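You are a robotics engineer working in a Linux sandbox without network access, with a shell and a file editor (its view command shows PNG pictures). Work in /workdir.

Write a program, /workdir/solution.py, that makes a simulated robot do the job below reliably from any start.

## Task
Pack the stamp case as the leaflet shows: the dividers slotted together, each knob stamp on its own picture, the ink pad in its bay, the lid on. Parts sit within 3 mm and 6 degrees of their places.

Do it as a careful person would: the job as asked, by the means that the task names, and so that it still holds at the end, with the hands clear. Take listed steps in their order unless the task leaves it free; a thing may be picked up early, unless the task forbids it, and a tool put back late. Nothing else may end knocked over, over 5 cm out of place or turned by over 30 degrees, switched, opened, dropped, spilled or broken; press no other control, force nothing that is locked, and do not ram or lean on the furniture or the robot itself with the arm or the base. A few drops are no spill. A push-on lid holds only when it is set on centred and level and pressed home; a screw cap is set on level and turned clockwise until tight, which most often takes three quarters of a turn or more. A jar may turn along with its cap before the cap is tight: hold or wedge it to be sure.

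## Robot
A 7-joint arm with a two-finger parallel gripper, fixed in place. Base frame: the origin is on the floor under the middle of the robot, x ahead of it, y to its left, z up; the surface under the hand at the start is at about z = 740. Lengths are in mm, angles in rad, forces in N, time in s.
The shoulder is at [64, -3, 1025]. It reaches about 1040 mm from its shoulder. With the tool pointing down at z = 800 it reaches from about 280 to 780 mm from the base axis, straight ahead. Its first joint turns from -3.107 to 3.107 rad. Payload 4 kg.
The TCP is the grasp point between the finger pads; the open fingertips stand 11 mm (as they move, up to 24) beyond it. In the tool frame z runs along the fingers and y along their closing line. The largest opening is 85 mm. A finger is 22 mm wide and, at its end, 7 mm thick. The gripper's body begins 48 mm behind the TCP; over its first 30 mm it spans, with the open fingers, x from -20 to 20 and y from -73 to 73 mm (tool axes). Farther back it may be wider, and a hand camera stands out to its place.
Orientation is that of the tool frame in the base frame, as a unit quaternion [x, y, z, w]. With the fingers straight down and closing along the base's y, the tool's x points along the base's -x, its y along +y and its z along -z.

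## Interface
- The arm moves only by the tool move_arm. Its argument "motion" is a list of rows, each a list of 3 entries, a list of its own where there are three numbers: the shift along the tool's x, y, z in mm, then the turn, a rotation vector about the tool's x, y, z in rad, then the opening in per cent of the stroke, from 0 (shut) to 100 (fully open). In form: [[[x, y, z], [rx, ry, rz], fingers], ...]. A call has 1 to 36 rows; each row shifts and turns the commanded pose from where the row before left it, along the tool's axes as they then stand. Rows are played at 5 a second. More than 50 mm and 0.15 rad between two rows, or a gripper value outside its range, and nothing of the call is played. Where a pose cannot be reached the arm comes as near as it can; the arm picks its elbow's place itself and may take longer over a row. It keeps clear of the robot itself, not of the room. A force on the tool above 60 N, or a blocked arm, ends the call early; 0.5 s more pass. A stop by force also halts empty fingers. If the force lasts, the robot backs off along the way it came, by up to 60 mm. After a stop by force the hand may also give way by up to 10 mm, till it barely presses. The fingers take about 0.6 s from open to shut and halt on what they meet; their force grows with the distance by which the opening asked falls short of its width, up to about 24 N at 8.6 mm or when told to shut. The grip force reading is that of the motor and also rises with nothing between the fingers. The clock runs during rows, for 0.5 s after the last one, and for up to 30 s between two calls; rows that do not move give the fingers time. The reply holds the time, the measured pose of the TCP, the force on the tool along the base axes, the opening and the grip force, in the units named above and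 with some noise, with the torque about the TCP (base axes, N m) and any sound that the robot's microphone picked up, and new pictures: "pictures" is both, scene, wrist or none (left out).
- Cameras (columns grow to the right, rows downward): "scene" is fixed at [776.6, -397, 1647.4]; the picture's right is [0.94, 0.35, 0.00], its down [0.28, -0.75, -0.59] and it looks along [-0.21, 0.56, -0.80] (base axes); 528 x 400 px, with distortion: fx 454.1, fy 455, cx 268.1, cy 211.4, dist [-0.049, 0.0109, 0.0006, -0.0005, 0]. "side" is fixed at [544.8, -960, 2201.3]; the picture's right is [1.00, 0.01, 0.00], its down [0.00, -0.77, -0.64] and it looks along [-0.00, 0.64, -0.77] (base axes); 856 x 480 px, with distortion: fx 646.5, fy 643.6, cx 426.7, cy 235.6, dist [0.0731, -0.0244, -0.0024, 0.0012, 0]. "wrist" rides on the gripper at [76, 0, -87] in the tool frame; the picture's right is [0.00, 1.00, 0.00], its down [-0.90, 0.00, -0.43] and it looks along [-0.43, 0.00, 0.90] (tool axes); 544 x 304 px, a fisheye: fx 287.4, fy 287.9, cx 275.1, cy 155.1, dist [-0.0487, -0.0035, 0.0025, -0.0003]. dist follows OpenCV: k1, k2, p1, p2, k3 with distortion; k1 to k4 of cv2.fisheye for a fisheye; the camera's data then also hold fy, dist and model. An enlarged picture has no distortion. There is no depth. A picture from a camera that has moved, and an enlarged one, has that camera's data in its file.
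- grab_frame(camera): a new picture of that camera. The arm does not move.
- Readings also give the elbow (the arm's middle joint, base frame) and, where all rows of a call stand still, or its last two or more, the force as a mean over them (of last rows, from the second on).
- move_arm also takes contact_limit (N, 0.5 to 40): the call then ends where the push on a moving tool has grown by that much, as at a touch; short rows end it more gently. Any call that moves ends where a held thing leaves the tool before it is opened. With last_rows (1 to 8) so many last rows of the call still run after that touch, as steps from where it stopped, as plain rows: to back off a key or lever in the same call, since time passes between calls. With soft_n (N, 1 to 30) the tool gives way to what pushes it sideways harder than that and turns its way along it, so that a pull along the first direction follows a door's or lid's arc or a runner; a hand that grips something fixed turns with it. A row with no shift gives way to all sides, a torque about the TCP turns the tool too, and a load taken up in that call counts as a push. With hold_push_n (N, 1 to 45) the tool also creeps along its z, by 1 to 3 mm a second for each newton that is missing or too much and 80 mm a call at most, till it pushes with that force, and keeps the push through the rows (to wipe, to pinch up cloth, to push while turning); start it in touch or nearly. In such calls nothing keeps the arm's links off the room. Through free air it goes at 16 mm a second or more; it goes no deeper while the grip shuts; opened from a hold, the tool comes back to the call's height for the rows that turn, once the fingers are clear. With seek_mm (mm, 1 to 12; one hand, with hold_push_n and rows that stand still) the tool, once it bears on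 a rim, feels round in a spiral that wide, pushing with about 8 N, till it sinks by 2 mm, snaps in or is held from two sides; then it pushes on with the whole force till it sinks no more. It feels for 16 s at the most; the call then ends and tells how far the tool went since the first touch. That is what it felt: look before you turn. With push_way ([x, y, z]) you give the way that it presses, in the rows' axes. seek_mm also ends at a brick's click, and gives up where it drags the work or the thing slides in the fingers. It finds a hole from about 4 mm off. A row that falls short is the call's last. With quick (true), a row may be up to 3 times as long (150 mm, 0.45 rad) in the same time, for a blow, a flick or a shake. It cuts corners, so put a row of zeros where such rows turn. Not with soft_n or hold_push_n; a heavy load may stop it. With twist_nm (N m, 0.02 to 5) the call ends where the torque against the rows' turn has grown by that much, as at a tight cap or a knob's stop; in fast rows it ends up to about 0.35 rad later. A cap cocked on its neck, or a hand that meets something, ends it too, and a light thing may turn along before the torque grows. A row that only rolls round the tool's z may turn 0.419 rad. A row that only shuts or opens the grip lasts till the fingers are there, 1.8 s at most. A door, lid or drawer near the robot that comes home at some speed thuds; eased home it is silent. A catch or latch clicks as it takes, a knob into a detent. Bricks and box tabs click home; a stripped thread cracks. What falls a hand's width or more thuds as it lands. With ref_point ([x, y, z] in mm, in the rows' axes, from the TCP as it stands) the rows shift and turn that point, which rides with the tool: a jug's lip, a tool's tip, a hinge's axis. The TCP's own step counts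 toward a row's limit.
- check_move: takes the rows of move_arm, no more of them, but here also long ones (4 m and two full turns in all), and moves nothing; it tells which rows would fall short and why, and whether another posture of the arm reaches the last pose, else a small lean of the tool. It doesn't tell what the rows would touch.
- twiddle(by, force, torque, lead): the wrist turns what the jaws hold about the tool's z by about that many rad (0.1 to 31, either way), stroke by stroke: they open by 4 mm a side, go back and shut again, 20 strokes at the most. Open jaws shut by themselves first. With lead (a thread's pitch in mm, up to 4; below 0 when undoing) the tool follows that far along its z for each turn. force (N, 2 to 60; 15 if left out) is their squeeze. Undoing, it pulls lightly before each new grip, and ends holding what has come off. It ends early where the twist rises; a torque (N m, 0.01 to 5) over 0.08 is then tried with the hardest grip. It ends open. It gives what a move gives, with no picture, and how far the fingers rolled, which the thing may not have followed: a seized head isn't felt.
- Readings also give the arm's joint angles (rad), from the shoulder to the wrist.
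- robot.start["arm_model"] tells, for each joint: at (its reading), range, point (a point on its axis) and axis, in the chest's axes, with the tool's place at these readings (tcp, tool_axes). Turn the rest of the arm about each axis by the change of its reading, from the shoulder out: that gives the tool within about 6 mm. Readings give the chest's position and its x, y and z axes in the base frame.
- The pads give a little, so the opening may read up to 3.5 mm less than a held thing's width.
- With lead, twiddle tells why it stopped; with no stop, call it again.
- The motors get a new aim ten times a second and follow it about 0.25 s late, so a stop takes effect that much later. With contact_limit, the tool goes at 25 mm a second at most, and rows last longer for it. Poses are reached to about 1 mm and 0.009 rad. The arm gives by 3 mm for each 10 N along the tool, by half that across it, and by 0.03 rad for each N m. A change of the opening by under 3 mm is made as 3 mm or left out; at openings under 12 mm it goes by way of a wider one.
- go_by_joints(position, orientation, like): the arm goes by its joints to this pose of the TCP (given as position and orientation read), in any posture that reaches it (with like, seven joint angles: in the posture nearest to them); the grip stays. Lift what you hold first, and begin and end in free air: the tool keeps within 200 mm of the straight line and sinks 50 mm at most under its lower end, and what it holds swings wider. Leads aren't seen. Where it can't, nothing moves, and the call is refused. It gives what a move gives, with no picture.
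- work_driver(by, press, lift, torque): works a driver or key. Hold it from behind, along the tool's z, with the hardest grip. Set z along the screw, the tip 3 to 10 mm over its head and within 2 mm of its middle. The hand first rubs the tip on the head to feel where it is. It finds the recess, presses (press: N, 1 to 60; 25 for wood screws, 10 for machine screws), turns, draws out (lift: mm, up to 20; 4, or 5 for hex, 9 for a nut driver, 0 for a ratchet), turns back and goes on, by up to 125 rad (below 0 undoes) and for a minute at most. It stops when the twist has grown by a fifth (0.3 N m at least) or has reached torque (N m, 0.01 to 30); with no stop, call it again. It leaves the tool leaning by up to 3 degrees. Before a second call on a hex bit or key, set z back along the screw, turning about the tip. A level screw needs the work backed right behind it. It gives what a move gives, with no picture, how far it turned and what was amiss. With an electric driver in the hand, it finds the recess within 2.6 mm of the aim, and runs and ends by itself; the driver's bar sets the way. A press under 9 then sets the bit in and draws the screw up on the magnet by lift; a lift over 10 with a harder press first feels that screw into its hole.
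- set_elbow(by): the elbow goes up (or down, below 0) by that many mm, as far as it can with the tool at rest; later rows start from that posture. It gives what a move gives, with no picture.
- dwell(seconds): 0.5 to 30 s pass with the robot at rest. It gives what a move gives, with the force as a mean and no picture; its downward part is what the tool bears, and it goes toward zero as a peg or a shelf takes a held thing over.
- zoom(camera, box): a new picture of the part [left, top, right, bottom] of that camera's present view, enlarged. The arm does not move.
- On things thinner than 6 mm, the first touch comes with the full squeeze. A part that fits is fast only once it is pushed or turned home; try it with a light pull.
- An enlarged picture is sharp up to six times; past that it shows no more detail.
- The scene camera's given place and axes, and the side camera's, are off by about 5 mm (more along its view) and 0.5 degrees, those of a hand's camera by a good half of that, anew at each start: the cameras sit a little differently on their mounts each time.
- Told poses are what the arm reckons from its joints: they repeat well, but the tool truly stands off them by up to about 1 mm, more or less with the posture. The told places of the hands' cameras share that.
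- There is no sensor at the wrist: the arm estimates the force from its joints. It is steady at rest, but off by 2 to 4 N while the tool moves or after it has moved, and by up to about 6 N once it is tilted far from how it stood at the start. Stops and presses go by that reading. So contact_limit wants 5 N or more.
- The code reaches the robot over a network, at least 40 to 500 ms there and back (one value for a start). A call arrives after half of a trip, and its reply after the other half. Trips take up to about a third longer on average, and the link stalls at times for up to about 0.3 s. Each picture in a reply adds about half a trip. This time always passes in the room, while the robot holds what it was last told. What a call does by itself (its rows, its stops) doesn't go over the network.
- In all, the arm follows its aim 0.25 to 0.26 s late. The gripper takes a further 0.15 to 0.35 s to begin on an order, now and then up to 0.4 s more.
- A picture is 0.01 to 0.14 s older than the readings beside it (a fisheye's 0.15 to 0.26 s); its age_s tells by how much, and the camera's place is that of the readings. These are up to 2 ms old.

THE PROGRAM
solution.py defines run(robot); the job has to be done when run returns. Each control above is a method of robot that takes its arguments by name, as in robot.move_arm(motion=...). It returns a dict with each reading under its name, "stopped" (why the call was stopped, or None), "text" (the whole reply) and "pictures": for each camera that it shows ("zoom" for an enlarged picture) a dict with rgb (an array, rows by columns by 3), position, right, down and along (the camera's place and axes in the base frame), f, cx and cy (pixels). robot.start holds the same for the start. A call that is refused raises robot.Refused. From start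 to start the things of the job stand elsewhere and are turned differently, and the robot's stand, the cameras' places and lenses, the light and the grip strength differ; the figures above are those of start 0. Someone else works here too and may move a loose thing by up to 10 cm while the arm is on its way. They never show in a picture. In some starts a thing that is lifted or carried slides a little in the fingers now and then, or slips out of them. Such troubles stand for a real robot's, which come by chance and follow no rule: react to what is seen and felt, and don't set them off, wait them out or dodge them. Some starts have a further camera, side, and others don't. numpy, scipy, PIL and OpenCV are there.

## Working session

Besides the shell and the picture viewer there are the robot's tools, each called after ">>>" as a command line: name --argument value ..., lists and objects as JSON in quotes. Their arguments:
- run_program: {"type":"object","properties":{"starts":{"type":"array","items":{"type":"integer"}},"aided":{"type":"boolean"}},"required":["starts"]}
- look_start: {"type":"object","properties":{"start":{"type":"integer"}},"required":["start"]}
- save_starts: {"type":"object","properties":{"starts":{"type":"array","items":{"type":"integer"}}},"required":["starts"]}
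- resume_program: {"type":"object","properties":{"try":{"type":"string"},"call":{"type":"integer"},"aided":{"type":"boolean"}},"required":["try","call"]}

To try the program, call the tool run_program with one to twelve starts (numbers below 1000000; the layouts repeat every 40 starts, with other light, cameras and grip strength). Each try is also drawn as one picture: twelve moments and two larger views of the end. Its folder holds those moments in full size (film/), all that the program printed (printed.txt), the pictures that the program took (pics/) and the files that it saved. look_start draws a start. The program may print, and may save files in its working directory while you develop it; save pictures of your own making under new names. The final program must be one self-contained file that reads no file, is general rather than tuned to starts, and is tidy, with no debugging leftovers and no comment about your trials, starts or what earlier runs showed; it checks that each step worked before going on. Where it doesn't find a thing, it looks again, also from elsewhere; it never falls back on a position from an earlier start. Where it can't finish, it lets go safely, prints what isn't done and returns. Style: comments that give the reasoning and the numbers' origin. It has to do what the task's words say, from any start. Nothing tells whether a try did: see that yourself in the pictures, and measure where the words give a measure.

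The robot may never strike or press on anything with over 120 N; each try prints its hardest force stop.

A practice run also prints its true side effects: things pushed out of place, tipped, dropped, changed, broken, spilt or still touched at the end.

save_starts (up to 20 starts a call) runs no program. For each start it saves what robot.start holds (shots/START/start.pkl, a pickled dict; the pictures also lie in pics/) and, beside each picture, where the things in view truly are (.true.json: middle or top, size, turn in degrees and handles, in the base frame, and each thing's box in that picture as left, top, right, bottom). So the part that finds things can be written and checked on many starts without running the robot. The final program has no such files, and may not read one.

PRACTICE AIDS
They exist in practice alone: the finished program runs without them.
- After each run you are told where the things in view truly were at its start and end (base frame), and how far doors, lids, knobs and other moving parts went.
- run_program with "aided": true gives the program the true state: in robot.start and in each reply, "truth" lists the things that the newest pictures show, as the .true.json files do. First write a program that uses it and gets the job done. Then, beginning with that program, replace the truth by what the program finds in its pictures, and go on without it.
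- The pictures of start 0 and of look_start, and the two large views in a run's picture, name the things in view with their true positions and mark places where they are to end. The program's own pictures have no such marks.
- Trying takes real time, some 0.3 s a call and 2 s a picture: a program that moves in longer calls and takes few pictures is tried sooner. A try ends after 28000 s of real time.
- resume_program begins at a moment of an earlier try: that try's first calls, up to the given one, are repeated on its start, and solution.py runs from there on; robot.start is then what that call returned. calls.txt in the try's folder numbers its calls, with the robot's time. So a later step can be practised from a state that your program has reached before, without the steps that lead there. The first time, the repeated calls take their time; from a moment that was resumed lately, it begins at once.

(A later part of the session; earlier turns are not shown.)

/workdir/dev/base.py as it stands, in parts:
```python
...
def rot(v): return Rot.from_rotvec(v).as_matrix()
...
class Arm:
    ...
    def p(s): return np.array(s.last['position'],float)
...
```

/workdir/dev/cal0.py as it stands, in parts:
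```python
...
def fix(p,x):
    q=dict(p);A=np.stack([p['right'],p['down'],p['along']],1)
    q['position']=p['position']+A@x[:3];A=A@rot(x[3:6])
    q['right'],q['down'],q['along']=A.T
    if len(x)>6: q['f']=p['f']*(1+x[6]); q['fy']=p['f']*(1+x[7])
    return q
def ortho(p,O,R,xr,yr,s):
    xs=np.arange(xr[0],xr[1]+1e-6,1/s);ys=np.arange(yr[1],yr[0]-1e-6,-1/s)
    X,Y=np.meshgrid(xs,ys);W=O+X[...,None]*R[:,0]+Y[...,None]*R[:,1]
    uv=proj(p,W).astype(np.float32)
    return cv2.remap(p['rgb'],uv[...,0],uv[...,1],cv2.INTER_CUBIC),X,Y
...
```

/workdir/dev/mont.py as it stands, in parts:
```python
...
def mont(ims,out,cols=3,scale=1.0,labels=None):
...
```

>>> run_program --starts '[2,5,7,16,19,37]'

```text
start 2: the program ran to its end; ended at 22 s after 14 calls; force stops 0; side effects: none; picture: runs/007_start2/film.png
truly, at the start (base frame, mm): stamp case middle [533.0, 341.0, 762.0], turned -45.0 degrees; long divider middle [653.0, 53.0, 764.0], turned -45.0 degrees; long divider middle [677.0, 76.0, 764.0], turned -45.0 degrees; short divider middle [583.0, -17.0, 764.0], turned -45.0 degrees; short divider middle [606.0, 6.0, 764.0], turned -45.0 degrees; short divider middle [630.0, 29.0, 764.0], turned -45.0 degrees; sun knob stamp middle [157.0, 544.0, 772.0], turned 75.0 degrees; cloud knob stamp middle [279.0, 393.0, 772.0], turned 48.0 degrees; raindrop knob stamp middle [223.0, 442.0, 772.0], turned 32.0 degrees; lightning knob stamp middle [307.0, 478.0, 772.0], turned -63.0 degrees; clover knob stamp middle [435.0, 594.0, 772.0], turned 69.0 degrees; apple knob stamp middle [355.0, 659.0, 772.0], turned -9.0 degrees; spruce knob stamp middle [355.0, 409.0, 772.0], turned -134.0 degrees; blossom knob stamp middle [388.0, 546.0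, 772.0], turned -139.0 degrees; note knob stamp middle [249.0, 684.0, 770.0], turned -58.0 degrees; diamond knob stamp middle [256.0, 529.0, 772.0], turned -40.0 degrees
truly, at the end (base frame, mm): stamp case middle [533.0, 341.0, 762.0], turned -45.0 degrees; long divider middle [653.0, 53.0, 764.0], turned -45.0 degrees; long divider middle [677.0, 76.0, 764.0], turned -45.0 degrees; short divider middle [583.0, -17.0, 764.0], turned -45.0 degrees; short divider middle [606.0, 6.0, 764.0], turned -45.0 degrees; short divider middle [630.0, 29.0, 764.0], turned -45.0 degrees; sun knob stamp middle [157.0, 544.0, 772.0], turned 75.0 degrees; cloud knob stamp middle [279.0, 393.0, 772.0], turned 48.0 degrees; raindrop knob stamp middle [223.0, 442.0, 772.0], turned 32.0 degrees; lightning knob stamp middle [307.0, 478.0, 772.0], turned -63.0 degrees; clover knob stamp middle [435.0, 594.0, 772.0], turned 69.0 degrees; apple knob stamp middle [355.0, 659.0, 772.0], turned -9.0 degrees; spruce knob stamp middle [355.0, 409.0, 772.0], turned -134.0 degrees; blossom knob stamp middle [388.0, 546.0, 772.0], turned -139.0 degrees; note knob stamp middle [249.0, 684.0, 770.0], turned -58.0 degrees; diamond knob stamp middle [256.0, 529.0, 772.0], turned -40.0 degrees
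4.12.0 < cv2.LineSegmentDetector 0x7f4821f7f7f0>
32.74831065118055
[1.271, 0.389, -0.557, 1.485, 0.328, 0.838, -0.246]

start 5: the program ran to its end; ended at 20 s after 14 calls; force stops 0; side effects: none; picture: runs/007_start5/film.png
truly, at the start (base frame, mm): stamp case middle [673.0, -170.0, 762.0], turned -89.0 degrees; long divider middle [561.0, -462.0, 764.0], turned -89.0 degrees; long divider middle [594.0, -462.0, 764.0], turned -89.0 degrees; short divider middle [462.0, -464.0, 764.0], turned -89.0 degrees; short divider middle [495.0, -463.0, 764.0], turned -89.0 degrees; short divider middle [528.0, -463.0, 764.0], turned -89.0 degrees; sun knob stamp middle [530.0, 240.0, 772.0], turned 119.0 degrees; cloud knob stamp middle [510.0, -15.0, 772.0], turned -132.0 degrees; raindrop knob stamp middle [527.0, 155.0, 772.0], turned -105.0 degrees; lightning knob stamp middle [779.0, 5.0, 772.0], turned 73.0 degrees; clover knob stamp middle [686.0, 163.0, 772.0], turned -177.0 degrees; apple knob stamp middle [604.0, 13.0, 772.0], turned -79.0 degrees; spruce knob stamp middle [636.0, 77.0, 772.0], turned -35.0 degrees; blossom knob stamp middle [751.0, 169.0, 772.0], turned -125.0 degrees; note knob stamp middle [757.0, 245.0, 772.0], turned -74.0 degrees; diamond knob stamp middle [600.0, 200.0, 772.0], turned 131.0 degrees
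truly, at the end (base frame, mm): stamp case middle [673.0, -170.0, 762.0], turned -89.0 degrees; long divider middle [561.0, -462.0, 764.0], turned -89.0 degrees; long divider middle [594.0, -462.0, 764.0], turned -89.0 degrees; short divider middle [462.0, -464.0, 764.0], turned -89.0 degrees; short divider middle [495.0, -463.0, 764.0], turned -89.0 degrees; short divider middle [528.0, -463.0, 764.0], turned -89.0 degrees; sun knob stamp middle [530.0, 240.0, 772.0], turned 119.0 degrees; cloud knob stamp middle [510.0, -15.0, 772.0], turned -132.0 degrees; raindrop knob stamp middle [527.0, 155.0, 772.0], turned -105.0 degrees; lightning knob stamp middle [779.0, 5.0, 772.0], turned 73.0 degrees; clover knob stamp middle [686.0, 163.0, 772.0], turned -177.0 degrees; apple knob stamp middle [604.0, 13.0, 772.0], turned -79.0 degrees; spruce knob stamp middle [636.0, 77.0, 772.0], turned -35.0 degrees; blossom knob stamp middle [751.0, 169.0, 772.0], turned -125.0 degrees; note knob stamp middle [757.0, 245.0, 772.0], turned -74.0 degrees; diamond knob stamp middle [600.0, 200.0, 772.0], turned 131.0 degrees
4.12.0 < cv2.LineSegmentDetector 0x7f42cdab77f0>
-10.350868729133342
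[0.473, 0.405, -0.625, 1.478, 0.374, 0.853, -0.276]

start 7: the program ran to its end; ended at 22 s after 14 calls; force stops 0; side effects: none; picture: runs/007_start7/film.png
truly, at the start (base frame, mm): stamp case middle [614.0, 325.0, 762.0], turned 127.0 degrees; long divider middle [656.0, 55.0, 764.0], turned -45.0 degrees; long divider middle [680.0, 78.0, 764.0], turned -45.0 degrees; short divider middle [586.0, -15.0, 764.0], turned -45.0 degrees; short divider middle [610.0, 8.0, 764.0], turned -45.0 degrees; short divider middle [633.0, 32.0, 764.0], turned -45.0 degrees; sun knob stamp middle [165.0, 603.0, 769.0], turned -131.0 degrees; cloud knob stamp middle [301.0, 342.0, 772.0], turned 46.0 degrees; raindrop knob stamp middle [255.0, 391.0, 772.0], turned 137.0 degrees; lightning knob stamp middle [356.0, 535.0, 772.0], turned 149.0 degrees; clover knob stamp middle [389.0, 619.0, 772.0], turned 50.0 degrees; apple knob stamp middle [479.0, 533.0, 772.0], turned 70.0 degrees; spruce knob stamp middle [400.0, 487.0, 772.0], turned -21.0 degrees; blossom knob stamp middle [279.0, 519.0, 772.0], turned -95.0 degrees; note knob stamp middle [322.0, 684.0, 772.0], turned -11.0 degrees; diamond knob stamp middle [382.0, 324.0, 772.0], turned -56.0 degrees
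truly, at the end (base frame, mm): stamp case middle [614.0, 325.0, 762.0], turned 127.0 degrees; long divider middle [656.0, 55.0, 764.0], turned -45.0 degrees; long divider middle [680.0, 78.0, 764.0], turned -45.0 degrees; short divider middle [586.0, -15.0, 764.0], turned -45.0 degrees; short divider middle [610.0, 8.0, 764.0], turned -45.0 degrees; short divider middle [633.0, 32.0, 764.0], turned -45.0 degrees; sun knob stamp middle [165.0, 603.0, 769.0], turned -131.0 degrees; cloud knob stamp middle [301.0, 342.0, 772.0], turned 46.0 degrees; raindrop knob stamp middle [255.0, 391.0, 772.0], turned 137.0 degrees; lightning knob stamp middle [356.0, 535.0, 772.0], turned 149.0 degrees; clover knob stamp middle [389.0, 619.0, 772.0], turned 50.0 degrees; apple knob stamp middle [479.0, 533.0, 772.0], turned 70.0 degrees; spruce knob stamp middle [400.0, 487.0, 772.0], turned -21.0 degrees; blossom knob stamp middle [279.0, 519.0, 772.0], turned -95.0 degrees; note knob stamp middle [322.0, 684.0, 772.0], turned -11.0 degrees; diamond knob stamp middle [382.0, 324.0, 772.0], turned -56.0 degrees
4.12.0 < cv2.LineSegmentDetector 0x7f35f524f7f0>
36.41413964847082
[1.614, 0.34, -0.14, 1.494, 0.07, 0.815, -0.051]

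start 16: the program ran to its end; ended at 20 s after 14 calls; force stops 0; side effects: none; picture: runs/007_start16/film.png
truly, at the start (base frame, mm): stamp case middle [639.0, 374.0, 762.0], turned -45.0 degrees; long divider middle [761.0, 86.0, 764.0], turned -45.0 degrees; long divider middle [784.0, 110.0, 764.0], turned -45.0 degrees; short divider middle [691.0, 16.0, 764.0], turned -45.0 degrees; short divider middle [714.0, 40.0, 764.0], turned -45.0 degrees; short divider middle [737.0, 63.0, 764.0], turned -45.0 degrees; sun knob stamp middle [293.0, 411.0, 772.0], turned 169.0 degrees; cloud knob stamp middle [438.0, 390.0, 772.0], turned 21.0 degrees; raindrop knob stamp middle [334.0, 463.0, 772.0], turned -143.0 degrees; lightning knob stamp middle [385.0, 431.0, 772.0], turned -124.0 degrees; clover knob stamp middle [568.0, 551.0, 772.0], turned -15.0 degrees; apple knob stamp middle [463.0, 459.0, 772.0], turned -35.0 degrees; spruce knob stamp middle [492.0, 662.0, 772.0], turned 19.0 degrees; blossom knob stamp middle [291.0, 504.0, 772.0], turned 132.0 degrees; note knob stamp middle [242.0, 456.0, 772.0], turned -20.0 degrees; diamond knob stamp middle [465.0, 564.0, 772.0], turned -151.0 degrees
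truly, at the end (base frame, mm): stamp case middle [639.0, 374.0, 762.0], turned -45.0 degrees; long divider middle [761.0, 86.0, 764.0], turned -45.0 degrees; long divider middle [784.0, 110.0, 764.0], turned -45.0 degrees; short divider middle [691.0, 16.0, 764.0], turned -45.0 degrees; short divider middle [714.0, 40.0, 764.0], turned -45.0 degrees; short divider middle [737.0, 63.0, 764.0], turned -45.0 degrees; sun knob stamp middle [293.0, 411.0, 772.0], turned 169.0 degrees; cloud knob stamp middle [438.0, 390.0, 772.0], turned 21.0 degrees; raindrop knob stamp middle [334.0, 463.0, 772.0], turned -143.0 degrees; lightning knob stamp middle [385.0, 431.0, 772.0], turned -124.0 degrees; clover knob stamp middle [568.0, 551.0, 772.0], turned -15.0 degrees; apple knob stamp middle [463.0, 459.0, 772.0], turned -35.0 degrees; spruce knob stamp middle [492.0, 662.0, 772.0], turned 19.0 degrees; blossom knob stamp middle [291.0, 504.0, 772.0], turned 132.0 degrees; note knob stamp middle [242.0, 456.0, 772.0], turned -20.0 degrees; diamond knob stamp middle [465.0, 564.0, 772.0], turned -151.0 degrees
4.12.0 < cv2.LineSegmentDetector 0x7f8e50ab77f0>
42.410031638953534
[1.559, 0.365, -0.37, 1.48, 0.206, 0.831, -0.15]

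start 19: the program ran to its end; ended at 20 s after 14 calls; force stops 0; side effects: none; picture: runs/007_start19/film.png
truly, at the start (base frame, mm): stamp case middle [622.0, 271.0, 762.0], turned 44.0 degrees; long divider middle [727.0, -16.0, 764.0], turned -45.0 degrees; long divider middle [750.0, 8.0, 764.0], turned -45.0 degrees; short divider middle [657.0, -86.0, 764.0], turned -45.0 degrees; short divider middle [680.0, -62.0, 764.0], turned -45.0 degrees; short divider middle [704.0, -39.0, 764.0], turned -45.0 degrees; sun knob stamp middle [213.0, 363.0, 772.0], turned 81.0 degrees; cloud knob stamp middle [421.0, 262.0, 772.0], turned -65.0 degrees; raindrop knob stamp middle [274.0, 405.0, 772.0], turned -61.0 degrees; lightning knob stamp middle [381.0, 487.0, 772.0], turned 66.0 degrees; clover knob stamp middle [462.0, 451.0, 772.0], turned 75.0 degrees; apple knob stamp middle [470.0, 322.0, 772.0], turned -60.0 degrees; spruce knob stamp middle [325.0, 354.0, 772.0], turned -64.0 degrees; blossom knob stamp middle [532.0, 494.0, 772.0], turned 170.0 degrees; note knob stamp middle [306.0, 279.0, 772.0], turned -12.0 degrees; diamond knob stamp middle [446.0, 540.0, 772.0], turned -175.0 degrees
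truly, at the end (base frame, mm): stamp case middle [622.0, 271.0, 762.0], turned 44.0 degrees; long divider middle [727.0, -16.0, 764.0], turned -45.0 degrees; long divider middle [750.0, 8.0, 764.0], turned -45.0 degrees; short divider middle [657.0, -86.0, 764.0], turned -45.0 degrees; short divider middle [680.0, -62.0, 764.0], turned -45.0 degrees; short divider middle [704.0, -39.0, 764.0], turned -45.0 degrees; sun knob stamp middle [213.0, 363.0, 772.0], turned 81.0 degrees; cloud knob stamp middle [421.0, 262.0, 772.0], turned -65.0 degrees; raindrop knob stamp middle [274.0, 405.0, 772.0], turned -61.0 degrees; lightning knob stamp middle [381.0, 487.0, 772.0], turned 66.0 degrees; clover knob stamp middle [462.0, 451.0, 772.0], turned 75.0 degrees; apple knob stamp middle [470.0, 322.0, 772.0], turned -60.0 degrees; spruce knob stamp middle [325.0, 354.0, 772.0], turned -64.0 degrees; blossom knob stamp middle [532.0, 494.0, 772.0], turned 170.0 degrees; note knob stamp middle [306.0, 279.0, 772.0], turned -12.0 degrees; diamond knob stamp middle [446.0, 540.0, 772.0], turned -175.0 degrees
4.12.0 < cv2.LineSegmentDetector 0x7f69d5c877f0>
29.02902237731947
[1.651, 0.337, 0.098, 1.496, -0.054, 0.813, 0.045]

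start 37: the program ran to its end; ended at 21 s after 14 calls; force stops 0; side effects: none; picture: runs/007_start37/film.png
truly, at the start (base frame, mm): stamp case middle [630.0, 380.0, 762.0], turned -45.0 degrees; long divider middle [750.0, 91.0, 764.0], turned -45.0 degrees; long divider middle [774.0, 114.0, 764.0], turned -45.0 degrees; short divider middle [679.0, 21.0, 764.0], turned -45.0 degrees; short divider middle [703.0, 44.0, 764.0], turned -45.0 degrees; short divider middle [726.0, 68.0, 764.0], turned -45.0 degrees; sun knob stamp middle [210.0, 501.0, 772.0], turned 56.0 degrees; cloud knob stamp middle [446.0, 384.0, 772.0], turned -109.0 degrees; raindrop knob stamp middle [549.0, 592.0, 772.0], turned -43.0 degrees; lightning knob stamp middle [272.0, 546.0, 772.0], turned 67.0 degrees; clover knob stamp middle [410.0, 519.0, 772.0], turned 61.0 degrees; apple knob stamp middle [449.0, 666.0, 772.0], turned 14.0 degrees; spruce knob stamp middle [369.0, 414.0, 772.0], turned -83.0 degrees; blossom knob stamp middle [407.0, 620.0, 772.0], turned -51.0 degrees; note knob stamp middle [323.0, 672.0, 772.0], turned 141.0 degrees; diamond knob stamp middle [463.0, 572.0, 772.0], turned -20.0 degrees
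truly, at the end (base frame, mm): stamp case middle [630.0, 380.0, 762.0], turned -45.0 degrees; long divider middle [750.0, 91.0, 764.0], turned -45.0 degrees; long divider middle [774.0, 114.0, 764.0], turned -45.0 degrees; short divider middle [679.0, 21.0, 764.0], turned -45.0 degrees; short divider middle [703.0, 44.0, 764.0], turned -45.0 degrees; short divider middle [726.0, 68.0, 764.0], turned -45.0 degrees; sun knob stamp middle [210.0, 501.0, 772.0], turned 56.0 degrees; cloud knob stamp middle [446.0, 384.0, 772.0], turned -109.0 degrees; raindrop knob stamp middle [549.0, 592.0, 772.0], turned -43.0 degrees; lightning knob stamp middle [272.0, 546.0, 772.0], turned 67.0 degrees; clover knob stamp middle [410.0, 519.0, 772.0], turned 61.0 degrees; apple knob stamp middle [449.0, 666.0, 772.0], turned 14.0 degrees; spruce knob stamp middle [369.0, 414.0, 772.0], turned -83.0 degrees; blossom knob stamp middle [407.0, 620.0, 772.0], turned -51.0 degrees; note knob stamp middle [323.0, 672.0, 772.0], turned 141.0 degrees; diamond knob stamp middle [463.0, 572.0, 772.0], turned -20.0 degrees
4.12.0 < cv2.LineSegmentDetector 0x7f1a473b37f0>
37.08120338249596
[1.618, 0.346, -0.154, 1.487, 0.091, 0.817, -0.065]
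```

```bash
cd /workdir; ls runs; cat > /tmp/f.py <<'E'
import sys,glob;sys.path.insert(0,'/workdir/dev')
from base import *;from mont import mont
ims=[]
for d in sorted(glob.glob('runs/*'))[-6:]:
    P=pickle.load(open(d+'/pics.pkl','rb'))
    ims+=[cv2.resize(p['rgb'][:,:,::-1],(272,272),interpolation=cv2.INTER_AREA) for p in P[::-1]]
mont(ims,'v/a.jpg',7)
E
python3 /tmp/f.py
```

```text
003_start0
004_start0
005_start0
006_start0
007_start16
007_start19
007_start2
007_start37
007_start5
007_start7
```

View /workdir/v/a.jpg

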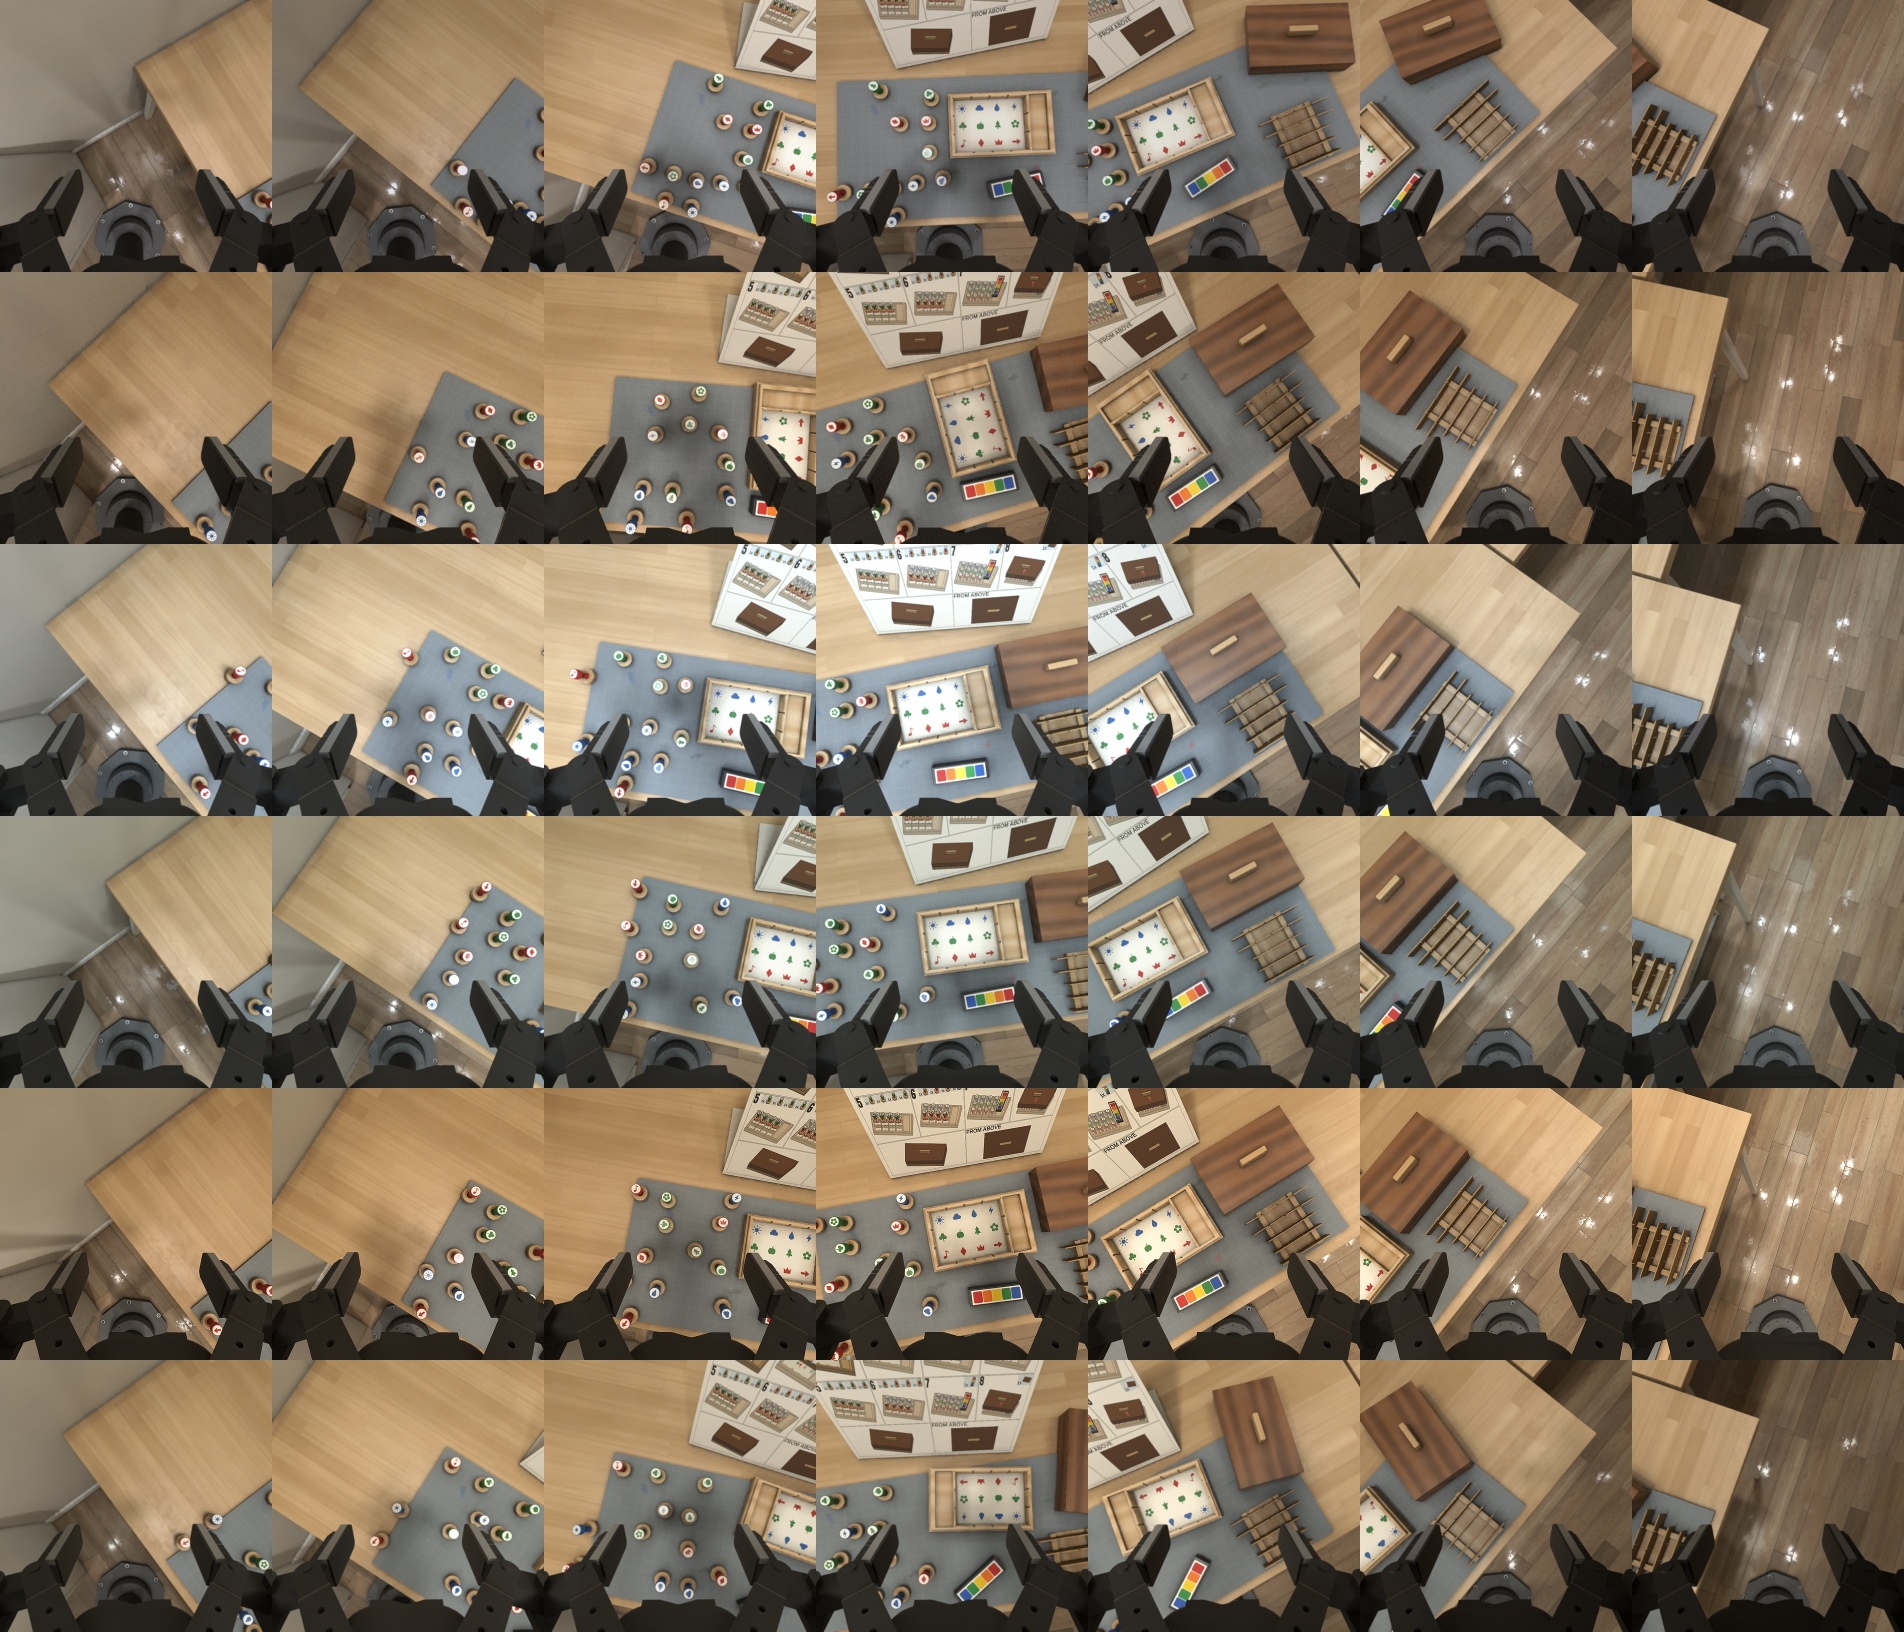

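```bash
cd /workdir
cat > /tmp/g.py <<'E'
import sys;sys.path.insert(0,'/workdir/dev')
from cal0 import *
x=np.load('dev/cal6.npy')
def ray(p,uv):
    p=fix(p,x);d=p['along']+p['right']*(uv[0]-p['cx'])/p['f']+p['down']*(uv[1]-p['cy'])/p['f'];return p['position'],d/np.linalg.norm(d)
def tri(*L):
    A=0;b=0
    for t,uv in L:
        o,d=ray(P[t],uv);M=np.eye(3)-np.outer(d,d);A=A+M;b=b+M@o
    return (Rc.T@(np.linalg.solve(A,b)-[603,277,-0.9])).round(1)
print(tri(('lid-135',(134,302)),('lid135',(266,423)),('lid-45',(182,63))))
print(tri(('lid-135',(367,301)),('lid135',(259,258)),('lid-45',(214,343))))
print(tri(('lid135',(417,257)),('lid-45',(91,342))))
print('bot',tri(('lid-135',(361,285)),('lid135',(261,247))),tri(('lid-135',(149,287)),('lid-45',(199,80))))
print('handle',tri(('lidd-135',(112,414)),('lid135',(325,389))),tri(('lidd-135',(400,412)),('lid135',(328,345))),tri(('lidd-135',(400,455)),('lid135',(339,345))))
print('mat corner',tri(('lid-135',(95,92)),('lid-45',(421,75)),('rack135',(160,392))))
def cons(tags,O,R,xr,yr,zs):
    out=[]
    for z in zs:
        ims=[]
        for t in tags:
            g=ortho(fix(P[t],x),np.r_[O[:2],z],R,xr,yr,3)[0].astype(np.float32)
            g=cv2.GaussianBlur(g,(0,0),1);m=np.hypot(cv2.Sobel(g,5,1,0),cv2.Sobel(g,5,0,1)).mean(2);ims.append(m)
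        out.append(np.prod(np.array(ims)**(2/len(ims)),0).mean())
    return [(round(float(zs[i])+.9,1),int(out[i])) for i in range(1,len(zs)-1) if out[i]>out[i-1] and out[i]>out[i+1]]
o,d=ray(P['pad70'],(236,313));pc=o+d*(768-o[2])/d[2];print(pc)
c=cons([f'pad{y}' for y in (-110,-20,70,160)],pc,Rc,(-40,40),(-40,40),np.arange(755,780,.25));print(c)
z=max(c,key=lambda a:a[1])[0]-.9
def on(t,uv,z):
    o,d=ray(P[t] if isinstance(t,str) else t,uv);return o+d*(z-o[2])/d[2]
pc=on('pad70',(236,313),z);e=on('pad70',(307,394),z)-on('pad70',(153,218),z);Rp=rot([0,0,np.arctan2(e[1],e[0])])
def tick(im,hx,hy,s):
    im=im[:,:,::-1].copy()
    for k in range(-(hx//10)*10,hx,10): im[0:5+6*(k==0),(k+hx)*s]=255
    for k in range(-(hy//10)*10+10,hy,10): im[(hy-k)*s,0:5+6*(k==0)]=255
    return im
ims=[tick(ortho(fix(P[t],x),pc,Rp,(-75,75),(-32,32),5)[0],75,32,5) for t in ('pad70','pad160')]
for xx in (-44,44,0): print('rack',cons([f'rack{y}' for y in (135,45,-45,-135)],np.array([703,-33,0])+Rc@[xx,0,0],Rc,(-12,12),(-80,80),np.arange(745,780,.5)))
ims+=[tick(ortho(fix(P[t],x),np.array([703,-33,776.1])+Rc@[25,48,0],Rc,(-75,75),(-32,32),5)[0],75,32,5) for t in ('rack45','rack-45')]
mont(ims,'v/a.jpg',2)
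# stamp profile
p=pickle.load(open('runs/004_start0/st2.pkl','rb'))['pictures']['zoom']
top=on(p,(259,946-544),797.1);print('top',top)
for n,uv in dict(disc=(194,402),headtop=(187,398),headbot=(188,330),neck=(220,260),basetop=(152,195),basebot=(157,140)).items():
    o,d=ray(p,uv);t=(top-o)[:2]@d[:2]/(d[:2]@d[:2]);Q=o+t*d;print(n,np.linalg.norm((Q-top)[:2]).round(1),(Q[2]-746.1).round(1))
# finger
p=P['fing0z']
for uv in ((188,81),(360,81),(162,433),(392,433)):
    o,d=ray(p,uv);o=p['tR'].T@(o-p['tp']+[0,0,.9]);d=p['tR'].T@d;print((o+d*(11-o[0])/d[0]).round(1))
E
python3 /tmp/g.py
```

```text
[426.5 -35.  785.6]
[164.3 -32.4 786. ]
[163.2 125.2 784.8]
bot [162.5 -36.3 750.6] [425.4 -36.8 751.9]
handle [330.3  41.7 804.7] [260.4  39.9 805.2] [260.1  52.3 806.2]
mat corner [ 430.4 -233.5  745.8]
[468.07598248 201.21314599 768.        ]
[(764.4, 698), (768.9, 2660), (773.4, 1177), (777.1, 368)]
rack [(746.4, 439), (758.9, 976), (767.9, 509), (771.9, 468), (776.9, 628)]
rack [(759.4, 666), (767.9, 417), (772.9, 407), (776.9, 540)]
rack [(752.9, 263), (768.4, 262), (776.9, 386)]
top [416.96909802 337.57059835 797.1       ]
disc 10.9 51.2
headtop 12.1 50.5
headbot 12.3 38.6
neck 6.9 25.1
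basetop 19.7 12.8
basebot 19.3 0.9
[11.  -5.1 20.7]
[11.   6.2 20.6]
[ 11.   -5.1 -12.8]
[ 11.    6.2 -12.8]
```

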